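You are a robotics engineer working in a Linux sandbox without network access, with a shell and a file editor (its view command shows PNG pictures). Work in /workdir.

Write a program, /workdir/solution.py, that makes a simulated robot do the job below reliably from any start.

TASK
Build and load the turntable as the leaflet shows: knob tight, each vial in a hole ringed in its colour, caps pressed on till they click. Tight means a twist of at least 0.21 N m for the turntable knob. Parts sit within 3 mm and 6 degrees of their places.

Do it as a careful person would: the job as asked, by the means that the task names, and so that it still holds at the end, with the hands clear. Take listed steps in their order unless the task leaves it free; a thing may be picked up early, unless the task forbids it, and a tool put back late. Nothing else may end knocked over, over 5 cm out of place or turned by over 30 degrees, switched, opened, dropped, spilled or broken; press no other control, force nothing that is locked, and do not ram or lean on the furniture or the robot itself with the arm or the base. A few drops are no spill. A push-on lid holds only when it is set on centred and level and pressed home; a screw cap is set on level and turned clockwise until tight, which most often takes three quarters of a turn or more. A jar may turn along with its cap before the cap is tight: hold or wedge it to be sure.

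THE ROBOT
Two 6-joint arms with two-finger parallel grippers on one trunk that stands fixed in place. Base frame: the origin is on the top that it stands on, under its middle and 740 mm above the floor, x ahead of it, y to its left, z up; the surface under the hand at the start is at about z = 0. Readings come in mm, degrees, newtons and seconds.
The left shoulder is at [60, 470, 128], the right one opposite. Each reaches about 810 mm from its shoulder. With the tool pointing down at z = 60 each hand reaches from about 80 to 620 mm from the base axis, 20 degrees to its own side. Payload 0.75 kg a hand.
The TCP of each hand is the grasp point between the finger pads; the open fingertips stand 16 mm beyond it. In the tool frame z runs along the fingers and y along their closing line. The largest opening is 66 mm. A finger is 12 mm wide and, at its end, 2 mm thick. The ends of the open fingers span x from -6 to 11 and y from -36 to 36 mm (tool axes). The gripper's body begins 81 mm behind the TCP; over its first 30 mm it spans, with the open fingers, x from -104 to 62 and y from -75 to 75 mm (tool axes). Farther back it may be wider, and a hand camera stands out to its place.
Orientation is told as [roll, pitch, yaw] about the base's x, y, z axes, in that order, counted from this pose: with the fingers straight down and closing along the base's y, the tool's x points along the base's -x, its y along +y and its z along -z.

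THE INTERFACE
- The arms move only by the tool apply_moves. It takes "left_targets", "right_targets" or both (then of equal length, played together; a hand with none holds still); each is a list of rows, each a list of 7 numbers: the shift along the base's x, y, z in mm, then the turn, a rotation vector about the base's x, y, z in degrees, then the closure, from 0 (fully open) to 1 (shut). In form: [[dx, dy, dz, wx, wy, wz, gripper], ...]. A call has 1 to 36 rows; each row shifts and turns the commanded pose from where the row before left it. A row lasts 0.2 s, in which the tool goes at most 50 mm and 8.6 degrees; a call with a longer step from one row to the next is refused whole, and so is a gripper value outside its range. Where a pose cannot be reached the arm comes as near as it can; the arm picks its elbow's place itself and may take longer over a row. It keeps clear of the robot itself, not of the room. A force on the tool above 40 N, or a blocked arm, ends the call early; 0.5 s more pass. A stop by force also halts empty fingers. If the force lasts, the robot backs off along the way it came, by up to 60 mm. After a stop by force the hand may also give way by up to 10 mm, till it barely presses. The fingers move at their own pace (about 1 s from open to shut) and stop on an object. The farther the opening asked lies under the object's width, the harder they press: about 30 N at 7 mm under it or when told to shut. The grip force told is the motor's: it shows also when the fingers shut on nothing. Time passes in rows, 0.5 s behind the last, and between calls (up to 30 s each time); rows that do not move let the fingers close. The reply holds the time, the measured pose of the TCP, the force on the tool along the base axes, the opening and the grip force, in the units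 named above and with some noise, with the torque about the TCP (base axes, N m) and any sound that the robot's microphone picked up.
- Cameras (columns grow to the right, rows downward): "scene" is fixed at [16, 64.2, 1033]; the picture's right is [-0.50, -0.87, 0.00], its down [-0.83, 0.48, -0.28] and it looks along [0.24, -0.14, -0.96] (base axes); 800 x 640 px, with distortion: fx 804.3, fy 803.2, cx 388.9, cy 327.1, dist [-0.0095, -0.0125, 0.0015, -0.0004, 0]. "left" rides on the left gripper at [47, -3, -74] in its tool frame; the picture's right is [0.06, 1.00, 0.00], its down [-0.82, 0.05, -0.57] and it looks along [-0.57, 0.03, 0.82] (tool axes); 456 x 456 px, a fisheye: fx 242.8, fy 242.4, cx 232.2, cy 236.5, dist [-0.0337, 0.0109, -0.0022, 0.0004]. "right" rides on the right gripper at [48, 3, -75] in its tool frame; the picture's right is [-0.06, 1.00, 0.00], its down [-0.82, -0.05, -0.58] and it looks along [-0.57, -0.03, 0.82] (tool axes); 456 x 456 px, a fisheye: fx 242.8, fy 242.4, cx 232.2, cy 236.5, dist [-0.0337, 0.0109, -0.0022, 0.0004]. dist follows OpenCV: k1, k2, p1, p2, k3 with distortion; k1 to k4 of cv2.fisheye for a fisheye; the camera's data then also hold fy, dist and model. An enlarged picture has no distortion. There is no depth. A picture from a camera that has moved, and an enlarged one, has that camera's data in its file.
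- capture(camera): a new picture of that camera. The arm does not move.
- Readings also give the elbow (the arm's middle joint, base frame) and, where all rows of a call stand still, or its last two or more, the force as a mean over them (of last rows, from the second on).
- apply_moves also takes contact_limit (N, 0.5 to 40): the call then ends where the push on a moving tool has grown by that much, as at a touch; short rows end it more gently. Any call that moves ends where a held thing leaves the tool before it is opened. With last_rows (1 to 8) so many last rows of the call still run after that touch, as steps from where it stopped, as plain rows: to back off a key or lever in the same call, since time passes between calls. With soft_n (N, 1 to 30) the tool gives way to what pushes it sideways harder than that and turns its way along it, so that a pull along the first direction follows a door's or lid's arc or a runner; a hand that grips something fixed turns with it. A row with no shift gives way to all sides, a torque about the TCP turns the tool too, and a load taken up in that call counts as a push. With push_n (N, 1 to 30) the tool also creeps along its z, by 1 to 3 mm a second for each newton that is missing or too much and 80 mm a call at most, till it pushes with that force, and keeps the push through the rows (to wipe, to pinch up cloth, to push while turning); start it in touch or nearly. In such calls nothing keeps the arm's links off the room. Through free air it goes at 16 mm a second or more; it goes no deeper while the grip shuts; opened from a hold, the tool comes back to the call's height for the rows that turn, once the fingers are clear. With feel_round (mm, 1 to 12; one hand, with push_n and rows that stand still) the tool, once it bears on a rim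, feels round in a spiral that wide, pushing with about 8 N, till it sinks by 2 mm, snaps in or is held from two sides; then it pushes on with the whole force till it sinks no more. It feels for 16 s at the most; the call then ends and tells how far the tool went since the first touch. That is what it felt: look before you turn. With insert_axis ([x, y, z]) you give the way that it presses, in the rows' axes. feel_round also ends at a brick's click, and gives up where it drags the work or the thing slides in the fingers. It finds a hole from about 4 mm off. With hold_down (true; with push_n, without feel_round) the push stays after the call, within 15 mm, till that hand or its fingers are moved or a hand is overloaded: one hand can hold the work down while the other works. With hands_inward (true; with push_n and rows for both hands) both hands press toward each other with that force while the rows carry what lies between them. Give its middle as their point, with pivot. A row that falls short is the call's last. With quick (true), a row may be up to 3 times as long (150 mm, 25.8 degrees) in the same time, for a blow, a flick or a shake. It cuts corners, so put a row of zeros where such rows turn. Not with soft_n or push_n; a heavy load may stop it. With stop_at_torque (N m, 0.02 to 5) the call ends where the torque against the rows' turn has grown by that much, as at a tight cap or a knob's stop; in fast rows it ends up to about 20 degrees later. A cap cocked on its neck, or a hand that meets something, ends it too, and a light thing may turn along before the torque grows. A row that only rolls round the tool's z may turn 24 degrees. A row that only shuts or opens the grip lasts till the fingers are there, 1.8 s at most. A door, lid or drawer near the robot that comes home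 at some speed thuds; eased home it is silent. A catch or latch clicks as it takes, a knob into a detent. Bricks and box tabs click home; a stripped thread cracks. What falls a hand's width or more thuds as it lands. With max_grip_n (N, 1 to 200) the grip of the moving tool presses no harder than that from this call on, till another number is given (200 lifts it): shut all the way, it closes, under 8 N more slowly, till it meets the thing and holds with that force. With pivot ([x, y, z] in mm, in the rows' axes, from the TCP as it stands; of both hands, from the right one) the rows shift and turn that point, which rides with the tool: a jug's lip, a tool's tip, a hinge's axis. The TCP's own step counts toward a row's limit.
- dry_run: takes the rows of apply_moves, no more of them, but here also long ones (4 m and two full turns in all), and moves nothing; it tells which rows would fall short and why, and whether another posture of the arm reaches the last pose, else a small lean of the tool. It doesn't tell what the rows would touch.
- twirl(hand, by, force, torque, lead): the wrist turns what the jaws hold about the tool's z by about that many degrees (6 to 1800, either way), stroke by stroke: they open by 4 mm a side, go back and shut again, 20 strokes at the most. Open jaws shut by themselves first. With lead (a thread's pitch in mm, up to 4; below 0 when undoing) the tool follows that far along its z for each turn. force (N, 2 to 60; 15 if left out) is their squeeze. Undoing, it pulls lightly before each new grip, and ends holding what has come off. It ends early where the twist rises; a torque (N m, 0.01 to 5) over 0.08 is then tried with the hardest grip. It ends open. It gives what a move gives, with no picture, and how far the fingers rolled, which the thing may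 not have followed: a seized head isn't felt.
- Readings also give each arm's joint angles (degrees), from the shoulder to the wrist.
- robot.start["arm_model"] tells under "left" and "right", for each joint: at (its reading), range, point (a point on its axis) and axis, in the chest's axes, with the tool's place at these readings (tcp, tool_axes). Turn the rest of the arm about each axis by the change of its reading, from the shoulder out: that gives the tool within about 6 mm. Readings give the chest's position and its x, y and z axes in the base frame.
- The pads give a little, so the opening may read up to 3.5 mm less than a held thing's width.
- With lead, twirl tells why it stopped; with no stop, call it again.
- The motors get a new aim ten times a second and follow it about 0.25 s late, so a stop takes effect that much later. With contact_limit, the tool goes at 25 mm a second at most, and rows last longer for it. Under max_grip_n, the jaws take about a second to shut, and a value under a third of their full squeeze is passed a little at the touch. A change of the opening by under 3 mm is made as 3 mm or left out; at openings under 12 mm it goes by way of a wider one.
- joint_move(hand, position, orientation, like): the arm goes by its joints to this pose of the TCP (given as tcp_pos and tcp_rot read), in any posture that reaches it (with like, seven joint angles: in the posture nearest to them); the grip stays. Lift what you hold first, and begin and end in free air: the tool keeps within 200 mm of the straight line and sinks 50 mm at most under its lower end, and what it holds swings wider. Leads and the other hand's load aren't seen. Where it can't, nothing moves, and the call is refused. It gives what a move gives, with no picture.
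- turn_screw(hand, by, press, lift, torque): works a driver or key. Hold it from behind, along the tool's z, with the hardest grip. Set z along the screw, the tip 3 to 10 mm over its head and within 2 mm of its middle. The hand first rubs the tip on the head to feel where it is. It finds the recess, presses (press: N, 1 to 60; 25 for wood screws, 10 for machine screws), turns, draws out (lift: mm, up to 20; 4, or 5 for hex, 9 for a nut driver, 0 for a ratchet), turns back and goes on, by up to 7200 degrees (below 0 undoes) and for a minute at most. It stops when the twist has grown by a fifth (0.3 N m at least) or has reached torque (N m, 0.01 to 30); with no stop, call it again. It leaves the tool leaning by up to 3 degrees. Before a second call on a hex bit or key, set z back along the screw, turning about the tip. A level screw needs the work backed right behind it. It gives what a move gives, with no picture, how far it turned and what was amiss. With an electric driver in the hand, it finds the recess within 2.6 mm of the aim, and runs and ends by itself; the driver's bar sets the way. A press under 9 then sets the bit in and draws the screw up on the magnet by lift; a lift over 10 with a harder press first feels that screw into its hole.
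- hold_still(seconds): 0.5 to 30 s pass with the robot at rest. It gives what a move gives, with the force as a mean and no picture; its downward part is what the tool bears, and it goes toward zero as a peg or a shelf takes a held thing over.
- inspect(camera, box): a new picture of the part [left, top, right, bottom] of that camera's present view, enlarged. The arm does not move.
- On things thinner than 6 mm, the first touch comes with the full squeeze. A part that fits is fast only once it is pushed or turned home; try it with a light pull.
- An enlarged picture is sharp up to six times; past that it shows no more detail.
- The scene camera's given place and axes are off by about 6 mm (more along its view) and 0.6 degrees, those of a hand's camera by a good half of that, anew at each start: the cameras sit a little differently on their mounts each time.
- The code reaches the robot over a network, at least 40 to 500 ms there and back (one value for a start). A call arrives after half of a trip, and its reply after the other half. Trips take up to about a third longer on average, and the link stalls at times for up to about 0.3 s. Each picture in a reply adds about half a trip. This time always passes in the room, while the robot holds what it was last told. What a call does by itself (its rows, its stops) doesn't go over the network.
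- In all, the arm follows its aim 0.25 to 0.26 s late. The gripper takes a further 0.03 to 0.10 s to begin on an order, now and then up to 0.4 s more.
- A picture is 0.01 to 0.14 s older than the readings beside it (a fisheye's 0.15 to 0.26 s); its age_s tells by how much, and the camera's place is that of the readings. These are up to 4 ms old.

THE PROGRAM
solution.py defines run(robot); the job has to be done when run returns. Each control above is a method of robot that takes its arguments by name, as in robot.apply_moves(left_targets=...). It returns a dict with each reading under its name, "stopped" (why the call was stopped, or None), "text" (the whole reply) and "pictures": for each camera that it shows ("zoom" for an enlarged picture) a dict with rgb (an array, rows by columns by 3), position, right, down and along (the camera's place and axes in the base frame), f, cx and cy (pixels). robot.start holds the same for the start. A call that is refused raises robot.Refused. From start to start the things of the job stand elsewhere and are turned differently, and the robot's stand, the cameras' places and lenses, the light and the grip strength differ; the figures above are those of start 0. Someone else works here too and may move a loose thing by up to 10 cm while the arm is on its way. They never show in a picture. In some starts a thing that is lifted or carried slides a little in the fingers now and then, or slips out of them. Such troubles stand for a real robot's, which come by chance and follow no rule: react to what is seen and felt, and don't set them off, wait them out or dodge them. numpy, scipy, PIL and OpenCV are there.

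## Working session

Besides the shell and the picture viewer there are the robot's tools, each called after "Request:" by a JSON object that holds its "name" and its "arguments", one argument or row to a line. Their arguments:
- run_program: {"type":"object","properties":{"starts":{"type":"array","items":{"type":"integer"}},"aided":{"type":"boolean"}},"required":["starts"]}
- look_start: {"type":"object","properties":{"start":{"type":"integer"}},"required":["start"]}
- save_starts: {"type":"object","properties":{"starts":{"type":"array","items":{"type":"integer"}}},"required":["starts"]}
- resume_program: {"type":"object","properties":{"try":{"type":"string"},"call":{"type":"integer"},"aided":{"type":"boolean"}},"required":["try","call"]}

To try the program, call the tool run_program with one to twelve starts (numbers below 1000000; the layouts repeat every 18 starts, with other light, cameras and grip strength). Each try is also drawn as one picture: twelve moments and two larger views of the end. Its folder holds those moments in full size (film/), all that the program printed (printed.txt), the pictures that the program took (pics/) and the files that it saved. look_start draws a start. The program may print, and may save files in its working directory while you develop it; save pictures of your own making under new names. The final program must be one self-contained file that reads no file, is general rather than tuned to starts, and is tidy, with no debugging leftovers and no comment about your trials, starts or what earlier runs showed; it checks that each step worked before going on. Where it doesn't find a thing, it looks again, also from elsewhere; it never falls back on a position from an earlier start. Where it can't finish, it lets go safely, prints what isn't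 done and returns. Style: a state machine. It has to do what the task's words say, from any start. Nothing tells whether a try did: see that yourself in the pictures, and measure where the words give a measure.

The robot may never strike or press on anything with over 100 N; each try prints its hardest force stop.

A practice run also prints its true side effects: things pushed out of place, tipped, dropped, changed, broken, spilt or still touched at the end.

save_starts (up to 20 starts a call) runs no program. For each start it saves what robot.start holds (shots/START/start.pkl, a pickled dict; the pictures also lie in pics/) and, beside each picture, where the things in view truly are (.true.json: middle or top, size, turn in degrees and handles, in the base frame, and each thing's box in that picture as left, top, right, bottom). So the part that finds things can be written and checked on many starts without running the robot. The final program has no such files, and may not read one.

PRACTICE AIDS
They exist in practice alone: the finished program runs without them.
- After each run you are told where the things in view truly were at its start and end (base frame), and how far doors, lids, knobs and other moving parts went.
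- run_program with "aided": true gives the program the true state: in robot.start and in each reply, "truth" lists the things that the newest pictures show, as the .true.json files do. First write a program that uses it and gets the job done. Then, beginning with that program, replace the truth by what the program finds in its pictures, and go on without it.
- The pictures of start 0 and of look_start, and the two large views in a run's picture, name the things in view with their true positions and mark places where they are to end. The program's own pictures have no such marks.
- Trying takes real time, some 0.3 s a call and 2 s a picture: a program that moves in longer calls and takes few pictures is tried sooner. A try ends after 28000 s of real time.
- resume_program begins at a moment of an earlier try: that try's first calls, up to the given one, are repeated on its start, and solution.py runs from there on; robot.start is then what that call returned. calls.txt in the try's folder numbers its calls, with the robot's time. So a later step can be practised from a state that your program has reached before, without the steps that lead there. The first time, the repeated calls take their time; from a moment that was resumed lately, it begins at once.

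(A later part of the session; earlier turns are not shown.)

```bash
cd /workdir; sed -n 1900,2200p solution.py
```

```text
            self.overview(held.arm, held.arm.tool.R)

    def offer(self, slot):
        """Hold the part just over its place, and measure both."""
        view = self.carry(self.entry(slot).raised(15))
        self.measure_hold(view)
        if slot.kind != 'plate' and not any(self.track(view, reach) for reach in (2, 6)):
            self.bring(slot)
            self.carry(self.entry(slot).raised(15))

    def foot(self, slot):
        """Where the held part stands, counted from its place."""
        return self.world.seat(slot).inv(self.held.place.p)

    def hangs(self, slot):
        """Whether the held part is over its place, but not down in it."""
        self.check_hold()
        foot = self.foot(slot)
        return slot.kind != 'knob' and foot[2] > (5.0 if slot.kind == 'cap' else 3.5) and norm(foot[:2]) < BESIDE

    def set_down(self, slot):
        """Lower the held part into its place, and feel round for that if need be: where its foot is then."""
        arm, depth = self.held.arm, ENTRY[slot.kind] - slot.place[2]
        self.land(arm, self.held.pose, self.entry(slot), .4)
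        self.check_hold()
        arm.press(4 if slot.kind in ('knob', 'cap') else 7, arm.rest(round(8 + depth / 3)))
        if self.hangs(slot):
            arm.press(8, arm.rest(12))
            if self.hangs(slot):
                arm.seek(8)
        self.check_hold()
        return self.foot(slot)

    def stand(self, spot):
        """Put the held part down on the table."""
        held, arm = self.held, self.held.arm
        view = self.carry(spot.raised(30))
        if held.posture == UPRIGHT:
            self.measure_hold(view)
        self.approach(arm, spot.raised(4) @ held.pose.inv)
        arm.press(4, arm.rest(8))
        self.check_hold()
        place = held.place
        if place.p[2] > 5 and held.refusals < 2:
            held.refusals += 1
            self.world.fixed.append([*spot.p[:2], 15, place.p[2]])
            raise Trouble(f'something is in the way of the {held.kind}')
        self.let_go()
        self.world.parts.append(Part(held.kind, place.levelled(0), CERTAIN, held.posture))

    def rise(self, arm, height=HOVER):
        """Lift the hand straight up; where the robot will not do that so near its trunk, on a slant away from it."""
        goal, away = arm.tool.raised(height), flat(from_mast(arm.tool([0, 0, -90])))
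        for aside in (0, 40, 90):
            arm.follow(arm.line(within_reach(arm, goal.shifted(aside * away / norm(away)))), stride=15, rest=4)
            if not (arm.stopped == OUT_OF_REACH and norm(away) < 200):
                break

    def let_go(self, height=HOVER):
        held, self.held = self.held, None
        held.arm.grip(held.width + LOOSE)
        self.rise(held.arm, height)

    def close_in(self, plan, slot):
        """Get the open fingers round a part that stands in its place."""
        arm = plan.arm
        arm.closure = 1 - (plan.width + plan.play) / FULL_GAP
        self.overview(arm, self.world.base.R @ plan.hand.R)
        tool = self.world.seat(slot) @ plan.hand
        self.travel(arm, tool.raised(LEAVE))
        if not (self.approach(arm, tool.raised(7)) and self.settle(arm, tool.raised(2), .8)):
            raise Trouble(f'the hand did not get down to the {slot.name}')

    def pinch(self, plan, slot):
        """Shut the fingers lightly on a part in its place and open them again, which rights it in that direction."""
        self.close_in(plan, slot)
        plan.arm.grip(plan.width - 4)
        plan.arm.grip(plan.width + plan.play)
        self.rise(plan.arm, LEAVE)

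    def drag(self, plan, slot, shift):
        """Slide the turntable over the table by a part on it.  The soft arm has to be aimed beyond the goal."""
        arm = plan.arm
        self.close_in(plan, slot)
        arm.grip(0)
        start, way, aimed = arm.tool.p, shift / norm(shift), 0.0
        for _ in range(12):
            missing = way @ (start + shift - arm.tool.p)
            if missing < 3 or arm.stopped or norm(arm.force) > 30 or not self.holds(arm, plan.width):
                break
            arm.nudge(way * min(missing, 12))
            aimed += min(missing, 12)
        moved = flat(arm.tool.p - start)
        if not arm.stopped:
            arm.nudge(moved - way * aimed)
        self.world.base = self.world.base.shifted(moved)
        arm.grip(plan.width + plan.play)
        self.rise(arm, LEAVE)

    def fits_askew(self, view, slot):
        """The good fits of a cap on a vial that leans, or of a knob that is perched on the spindle's end."""
        above, spread = (10, [2, 2, 2, 5, 5, .01]) if slot.kind == 'knob' else (1, [1.5, 1.5, 1.5, 2, 2, .01])
        pivot, upright = self.world.base @ Pose(flat(slot.place, PLATE_SEAT)), self.world.seat(slot).raised(above)
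        for lean in np.vstack([polar(angle * DEG, around(count)) for angle, count in ((5, 5), (11, 9), (17, 14))]):
            fit = fit_shape(view, SHAPES[slot.kind], pivot @ Pose(R=rot(lean)) @ pivot.inv @ upright, spread, 3.5)
            if fit.share > .7:
                yield fit

    def seen_in_place(self, arm, slot):
        """The pose of a part at its place, too high or askew though it may be; None if it is not there."""
        wide = arm.look()
        if not any(self.track(wide, reach) for reach in (2.9, 9)):
            raise Trouble('the turntable is not where it was')
        if slot.kind in VIALS:
            return self.world.seat(slot) if band_shows(wide, slot.kind, self.world.seat(slot)) else None
        above, spread = (4, [.3, .3, 5]) if slot.kind == 'knob' else (1, [1.5, 1.5, 1.5])
        guess = self.world.seat(slot).raised(above)
        close = arm.zoom(wide, guess([0, 0, 10]), 60)
        fit = fit_shape(close, SHAPES[slot.kind], guess, spread + [.3, .3, .01], 3.5)
        if fit.share < dict(cap=.8, knob=.6).get(slot.kind, 0):
            fit = max([fit, *self.fits_askew(close, slot)], key=lambda other: other.share)
        if slot.clicked:        # the cap's height is known, which tells its place more sharply
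            top = fit.pose(UP * HEIGHT['cap'])
            fit.pose = fit.pose.shifted(close.ground(close.pixel(top), guess.p[2] - above + HEIGHT['cap']) - top)
        return fit.pose if fit.share > .5 else None

    def leaning(self, slot, pose):
        """How far the top of a part is off to the side of its place."""
        return norm(self.world.seat(slot).inv(pose([0, 0, HEIGHT[slot.kind]]))[:2])


# ---------------------------------------------------------------- the job, state by state

# Views that calibrate an arm: the hand's roll and lean in degrees, and its distance from the disc.
CALIBRATION_VIEWS = ((0, 0, 150), (70, 0, 130), (-70, 15, 130), (20, -19, 140), (-20, 27, 130),
                     (110, 10, 170), (-40, 0, 170), (40, 27, 170))
# Sweeps over the table for a part that is missing: the hand's roll in degrees, and its distance.
SEARCHES = ((60, 150), (-70, 150), (140, 130))
# The pushes on a cap, in newtons, round by round.
PUSHES = ((17, 22), (18, 24), (22, 30))
ASKEW = 2.2                             # a cap this far off its hole sits on a vial that leans by some 5 degrees
# So near its seat a part may be let go; a spacer or a vial goes the rest of the way by itself.
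DEEP_ENOUGH = dict(plate=3.5, cap=5.0, spacer=9.0, **dict.fromkeys(VIALS, 9.0))
PERCHED = 5.0                           # a plate this high over its seat rests on the pins' ends
ON_SPINDLE = 9.5                        # the spindle is inside a knob that is no higher than this over its seat
MOST_STEPS = 500
STROKE = 138 * DEG                      # the wrist turns the knob from minus this angle to plus
TIGHT = .26                             # N m as read: the 0.21 asked for, and the wrist's own friction
MARGIN = .06                            # so much more twist is tried for, with up to four grips
HOLD_DOWN = (7, 7, 14)                  # N, grip by grip; a harder push holds the turntable, but lets the pads slip


class Job(Hands):
    """The state machine.  Each state does one step, checks it, and returns the next state.

    find_discs -> calibrate -> survey -> choose
    choose -> fetch -> place -> check_seat -> fill -> choose            a spacer, a vial
                       place -> check_plate -> choose                   the plate
                       place -> turn_knob <-> check_knob -> fill        the knob
                       place -> check_cap <-> press_cap, then fill      a cap
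    check_knob -> lift_knob -> put_aside -> choose                      the knob has missed the thread
    choose -> straighten -> choose                                      a vial leans in its hole
    choose -> draw_near -> choose                                       the turntable is too far off for the knob
    choose -> search -> choose                                          a part is missing
    choose -> (relay ->) salvage -> put_aside -> choose                 a part has fallen, or is hard to get at
    choose -> resume -> check_seat, check_knob or check_cap             a part is in its place, but not fast
    choose -> review -> finish                                          nothing is left to do
    A Trouble in any state leads to recover, and from there to choose or finish.
    """

    def __init__(self, robot):
        super().__init__(robot)
        self.slot = self.part = self.plan = self.spot = self.pose = None
        self.searches = self.troubles = self.rounds = self.reviews = 0
        self.twists = []

    def find_discs(self):
        """Find the base, the leaflet and the plate roughly: in the scene picture, or else with a hand's camera."""
        world, view = self.world, self.scene()
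        self.spot_discs(view, [300, 50], 300, 1)
        self.scout('base')
        if world.base is None:
            return self.finish
        self.spot_leaflet(view)
        self.scout('plate')
        return self.calibrate if world.colours else self.finish

    def calibrate(self):
        """View a disc from several sides with each hand, to learn where the fingers and cameras truly are."""
        world, calibration, rough = self.world, self.calibration, self.world.base.p
        for arm in self.arms[::-1]:
            near, far = sorted(('base', 'plate'), key=lambda name: norm(self.disc(name).p - arm.chain.shoulder))
            for view in CALIBRATION_VIEWS:
                if calibration.count(arm) < 5:
                    self.sight(arm, near, *view)
            if near == 'plate':
                self.sight(arm, far, 0, 27, 130)
        world.base = calibration.discs.get('base', world.base)
        if norm(world.base.p - rough) < 30:
            world.leaflet = world.leaflet.shifted(world.base.p - rough)
        plate, = world.of_kind('plate')
        plate.pose = calibration.discs.get('plate', plate.pose)
        return self.survey

    def survey(self):
        """Map the leaflet, the rack and all loose parts."""
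        self.sight_leaflet()
        self.sweep(TABLE)
        self.world.lay_out()
        return self.choose

    def choose(self):
        """Pick the next place to fill, a part for it, and the way to take that."""
        world = self.world
        self.slot = slot = world.next_slot()
        if slot is None:
            return self.review
        if slot.doubtful:
            return self.straighten
        if slot.kind == 'knob' and all(shortfall(world, arm, 5).any() for arm in self.arms):
            return self.draw_near
        if slot.begun:
            return self.resume
        if world.lacking() and self.searches <= len(SEARCHES):
            return self.search
        self.searches *= bool(world.lacking())
        seat, self.spot = world.seat(slot), None
        for part in world.parts:
            ways = part.posture != UPRIGHT and salvage_plans(world, self.arms, part)
            if ways and (part.kind == slot.kind or part.failures < 3 and ways[0].cost < BRUSH + 10):
                self.part, self.plan = part, ways[part.failures // 2 * 3 % len(ways)]
                return self.salvage
        ready = [part for part in world.of_kind(slot.kind) if part.posture == UPRIGHT and not part.propped]
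        for part in sorted(ready, key=lambda part: norm(part.pose.p - seat.p) + 500 * (part.failures - part.likeness)):
            ways = plans(world, self.arms, part, seat, slot)
            if ways:
                self.part, self.plan = part, ways[part.failures % len(ways)]
                return self.fetch
        return self.relay

    def search(self):
        """Look for missing parts: first round where one was last seen, then all over the table."""
        world = self.world
        if 'plate' in world.lacking():
            self.scout('plate')
        if self.searches:
            roll, distance = SEARCHES[self.searches - 1]
            self.sweep(TABLE, roll * DEG, distance, lambda: not world.lacking())
        elif world.last_seen is not None:
            self.sweep(world.last_seen + NEARBY, enough=lambda: not world.lacking())
        self.searches += 1
        return self.choose

    def relay(self):
        """No one grasp brings a part to its place: move it to where a second one does, or move what is in its way."""
        world, slot = self.world, self.slot
        slot.failures += 1
        seat, wanted = world.seat(slot), world.of_kind(slot.kind)
        neighbours = [part for part in world.parts if part.kind != 'plate' and part not in wanted
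                      and any(norm(part.pose.p - other.pose.p) < 45 for other in wanted)]
        for part in (part for part in wanted + neighbours if part.posture == UPRIGHT):
            only_clearing = part.kind != slot.kind or part.propped
            for spot in world.free_spots(part.kind, (part.pose.p + 2 * seat.p) / 3, part)[:60:3]:
                spot = spot @ Pose(R=rot_z(part.pose.yaw))
                ways = plans(world, self.arms, part, spot)
                if ways and (only_clearing or plans(world, self.arms, Part(part.kind, spot), seat, slot)):
                    self.part, self.plan, self.spot = part, ways[0], spot
                    return self.salvage
        for part in wanted + neighbours if slot.kind != 'plate' else ():
            ways = salvage_plans(world, self.arms, part)
            if ways:
                self.part, self.plan = part, ways[part.failures % len(ways)]
                return self.salvage
        slot.failures += PATIENCE // 2
        raise Trouble(f'no part for the {slot.name} is to be had')

    def salvage(self):
        """Take a part that is to be put down elsewhere on the table."""
        self.part.failures += 1
        self.take(self.plan, self.part)
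        return self.put_aside

    def fetch(self):
        """Take the part for the next place."""
        slot, arm = self.slot, self.plan.arm
        if slot.kind == 'plate' or self.watcher is None or slot.kind == 'spacer' and self.watcher is not arm:
            self.overview(arm, self.world.base.R @ self.plan.hand.R if slot.kind == 'plate' else arm.tool.R)
        self.part.failures += 1
        for hand in self.arms:
            hand.clicked = False
        self.take(self.plan, self.part)
        return self.place

    def place(self):
        """Put the held part in its place; a cap only loosely, the knob only onto the end of the spindle."""
        slot, self.rounds, self.twists = self.slot, 0, []
        slot.clicked = False
        self.bring(slot)
        for attempt in range(5):
            self.offer(slot)
            foot = self.set_down(slot)
```

```bash
cd /workdir; sed -n 2200,2460p solution.py
```

```text
            foot = self.set_down(slot)
            if slot.kind == 'knob':
                if norm(foot[:2]) < (1.6 if foot[2] < ON_SPINDLE else 1.0 if attempt > 1 else 0):
                    self.held, slot.begun = None, True
                    return self.turn_knob
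                continue
            if foot[2] < DEEP_ENOUGH[slot.kind] and norm(foot[:2]) < BESIDE:
                slot.begun = True
                self.let_go(22 if slot.kind == 'cap' else HOVER)
                return dict(plate=self.check_plate, cap=self.check_cap).get(slot.kind, self.check_seat)
            self.rise(self.held.arm, self.entry(slot).p[2] + 8 - self.held.place.p[2])
        slot.doubtful = slot.kind == 'cap'
        raise Trouble(f'the {slot.name} does not go in')

    def straighten(self):
        """Stand the vial under a cap's place upright, with two pinches crosswise to each other."""
        vial, plan = self.world.vial_at(self.slot), None
        self.slot.doubtful = False
        for _ in range(2):
            ways = stances(self.world, self.arms, vial, 26, unlike=plan)
            if not ways:
                raise Trouble(f'no hand gets at the {vial.name}')
            plan = ways[0]
            self.pinch(plan, vial)
        return self.choose

    def draw_near(self):
        """Slide the turntable nearer by the plate's hub, since only an upright hand turns the knob."""
        world, slot = self.world, self.slot
        hub = next(other for other in world.slots if other.kind == 'plate')
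        ways = dragging_plans(world, self.arms, hub)
        if not ways:
            raise Trouble('no hand gets at the turntable')
        plan = ways[slot.failures // 2 % len(ways)]
        slot.failures += 1
        self.drag(plan, hub, shortfall(world, plan.arm, SPARE))
        self.overview(plan.arm, plan.arm.tool.R)
        return self.choose

    def resume(self):
        """Go back to a part that is in its place but not yet fast, or that may have dropped into it."""
        slot, clicked = self.slot, any(arm.clicked for arm in self.arms)
        ways = stances(self.world, self.arms, slot)
        if not ways:
            raise Trouble(f'no hand gets at the {slot.name}')
        plan = ways[slot.failures % min(len(ways), 3)]
        plan.arm.closure, plan.arm.clicked, self.rounds, self.twists = 1 - 44 / FULL_GAP, clicked, 0, []
        self.overview(plan.arm, self.world.base.R @ plan.hand.R)
        self.travel(plan.arm, (self.world.seat(slot) @ plan.hand).raised(22))
        return dict(cap=self.check_cap, knob=self.check_knob).get(slot.kind, self.check_seat)

    def inspect(self):
        """Look at the part in its place: its height over the seat.  If it doesn't show, look twice from elsewhere."""
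        slot = self.slot
        self.pose = self.seen_in_place(self.active, slot)
        if self.pose is None:
            slot.misses += 1
            slot.begun = slot.misses % 3 > 0
            self.world.last_seen = flat(self.world.seat(slot).p)
            raise Trouble(f'the {slot.name} is not in its place')
        slot.misses = 0
        return self.world.seat(slot).inv(self.pose.p)[2]

    def check_seat(self):
        """A spacer or a vial is done once it is seen in its place."""
        self.inspect()
        return self.fill

    def check_plate(self):
        """The plate is done if it is seen down on the spacers; if it is not, it counts as a loose part again."""
        world, slot, arm = self.world, self.slot, self.active
        self.fill()
        if not self.track(arm.look(), 5):
            self.overview(arm, arm.tool.R)
        if world.base.p[2] > PERCHED:
            world.parts.append(Part('plate', world.seat(slot)))
            world.base, slot.filled = world.base.levelled(0), False
            raise Trouble('the plate is not down on the spacers')
        return self.choose

    def fill(self):
        self.slot.begun, self.slot.filled = False, True
        return self.choose

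    def check_cap(self):
        """A cap is on once it has been pressed and heard to take, and its vial stands upright."""
        slot = self.slot
        slot.clicked |= self.rounds > 0 and self.active.clicked
        self.inspect()
        if self.leaning(slot, self.pose) > ASKEW + 2 * (not slot.clicked) + .15 * slot.failures:
            slot.doubtful = True
            raise Trouble(f'the {self.world.vial_at(slot).name} leans')
        if slot.clicked:
            return self.fill
        if self.rounds == len(PUSHES):
            slot.failures += PATIENCE // 2
            raise Trouble('the cap does not click')
        return self.press_cap

    def press_cap(self):
        """Press the middle of the cap with the shut fingertips."""
        arm, top = self.active, self.pose.levelled(CAP_SEAT + HEIGHT['cap'])
        axes = arm.tool.R
        lowest = [2.75 - 5 * np.clip(axes[2, 0] / .15, -1, 1), 0, TIP]
        arm.grip(0)
        for _ in range(3):
            self.land(arm, Pose(lowest), Pose(top.raised(2).p, axes), 1.0)
            if norm((arm.tool(lowest) - top.p)[:2]) < 2:
                break
        for push in PUSHES[self.rounds]:
            arm.press(push, arm.rest(10), touching=True)
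            if arm.clicked or norm((arm.tool(lowest) - top.p)[:2]) > 5:
                break
        self.rounds += 1
        arm.relax()
        self.rise(arm, 25)
        arm.grip(44)
        return self.check_cap

    def turn_knob(self):
        """One stroke of the wrist; where that runs into resistance low on the spindle, tighten."""
        arm = self.active
        seated = self.rounds and self.world.seat(self.slot).inv(self.pose.p)[2] < 3.5
        arm.relax(.6 * DEG)
        runs_free = arm.roll(STROKE, stop_at_torque=.15)
        self.twists = self.twists + [self.twist(arm)] if seated and not runs_free else []
        arm.relax()
        arm.grip(44)
        if arm.q[5] * arm.chain.clockwise > STROKE / 2:
            arm.roll(-STROKE)
        return self.check_knob

    def check_knob(self):
        """The knob is done when it is seated and tight; else take a new grip on it."""
        arm, height = self.active, self.inspect()
        if height < 2 and max(self.twists, default=0) > TIGHT + MARGIN * (len(self.twists) < 4):
            self.rise(arm)
            return self.fill
        if height > ON_SPINDLE and (self.leaning(self.slot, self.pose) > ASKEW or self.rounds > 1):
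            return self.lift_knob
        self.rounds += 1
        if self.rounds > 18:
            self.slot.failures += PATIENCE // 2
            raise Trouble('the knob does not get tight')
        self.grip_knob(self.world.seat(self.slot)([0, 0, max(height, 0) + 22]))
        return self.turn_knob

    def lift_knob(self):
        """Take a knob that has missed the thread off the spindle, to begin anew with it."""
        arm, width, middle = self.active, 2 * RADIUS['knob'], self.pose(UP * HEIGHT['knob'] / 2)
        self.slot.failures += 1
        self.grip_knob(middle + UP * 14)
        if not self.holds(arm, width):
            raise Trouble('the fingers missed the knob')
        hold = arm.tool.inv @ Pose(middle - UP * HEIGHT['knob'] / 2)
        hold.p[1] = 0
        self.held, self.slot.begun = Held(arm, 'knob', hold, width, UPRIGHT), False
        self.rise(arm)
        self.check_hold()
        return self.put_aside

    def grip_knob(self, point):
        """Shut the upright hand, as it is turned, with its TCP at a point."""
        arm = self.active
        tool = Pose(point, tool_axes(np.arctan2(-arm.tool.R[0, 1], arm.tool.R[1, 1]), 0))
        if norm((arm.tool.p - tool.p) * [1, 1, .4]) > 1.3:
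            self.settle(arm, tool, 1.2)
        arm.grip(0)

    def twist(self, arm):
        """Turn the knob on slowly, pressing the turntable onto the table so that it stays: the highest twist."""
        highest, level = 0, arm.tool.p[2]
        for _ in range(10):
            rows = arm.rest(2) + [[0.0, 0.0, 0.0, *map(float, arm.reading.R[:, 2] * .6), arm.closure]] * 5 + arm.rest(2)
            arm.press(HOLD_DOWN[len(self.twists) % len(HOLD_DOWN)], rows, touching=True)
            if arm.tool.p[2] < level - 3:       # the pads slide down toward the hub, which would feel tight
                break
            highest = max(highest, arm.torque[2])
            if highest > TIGHT + MARGIN + .02 or highest > max(.15, arm.torque[2] + .06):
                break
        return highest

    def put_aside(self):
        """Put the held part down on a free spot of the table."""
        held = self.held
        spots = [self.spot] if self.spot else self.world.free_spots(held.kind, held.place.p)[:90:3]
        self.spot = None
        costs = np.array([self.spin_costs(spot) + index / 10 for index, spot in enumerate(spots)])
        if np.isinf(costs.min(initial=np.inf)):
            raise Trouble(f'there is no room to put the {held.kind} down')
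        index, spin = np.unravel_index(costs.argmin(), costs.shape)
        self.stand(spots[index] @ spun(spin))
        return self.choose

    def recover(self):
        """After a trouble: get the hand clear, put down what it holds, and choose anew."""
        world, slot, arm, held = self.world, self.slot, self.active, self.held
        self.troubles, self.watcher = self.troubles + 1, None
        if slot:
            slot.failures += 1
        if held and not self.holds(arm, held.width):
            slot.begun = held.kind == slot.kind != 'plate' and norm(self.foot(slot)[:2]) < 10
            world.last_seen, world.phantoms, self.held, self.searches = flat(held.place.p), [], None, 0
        if not self.held:
            arm.grip(min(FULL_GAP, arm.gap + 12))
        self.rise(arm)
        if self.troubles > 4 * PATIENCE:
            return self.finish
        if self.held:
            return self.put_aside
        return self.choose if world.slots else self.find_discs

    def review(self):
        """Look the finished work over; go back to the knob or a cap that is not right in its place."""
        arm, self.reviews = self.active, self.reviews + 1
        slots = [slot for slot in self.world.slots if slot.filled and slot.kind in ('knob', 'cap')]
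        if not slots or self.reviews > 2:
            return self.finish
        arm.closure = 0.0
        self.overview(arm, tool_axes(arm.heading(self.world.base.p), 0))
        for slot in slots:
            pose = self.seen_in_place(arm, slot)
            if pose is None or self.leaning(slot, pose) > ASKEW + .5:
                slot.begun, slot.filled = True, False
        return self.finish if all(slot.filled for slot in slots) else self.choose

    def finish(self):
        """Set down whatever is still held, and take both hands away."""
        if self.held:
            self.active.press(3, self.active.rest(30))
            self.let_go()
        for arm in self.arms:
            self.park(arm)

    def work(self, state):
        for steps_left in range(MOST_STEPS, 0, -1):
            state = state if steps_left > 2 else self.finish
            try:
                state = state()
            except (Trouble, self.robot.Refused, ArithmeticError, LookupError, ValueError, cv2.error) as trouble:
                print(f'{state.__name__}: {trouble}')
                state = self.recover
            if state is None:
                break
        undone = [slot.name for slot in self.world.slots if not slot.filled] if self.world.slots else ['everything']
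        print('Not done: ' + ', '.join(undone) if undone else 'The turntable is built and loaded.')


def run(robot):
    job = Job(robot)
    job.work(job.find_discs)
```

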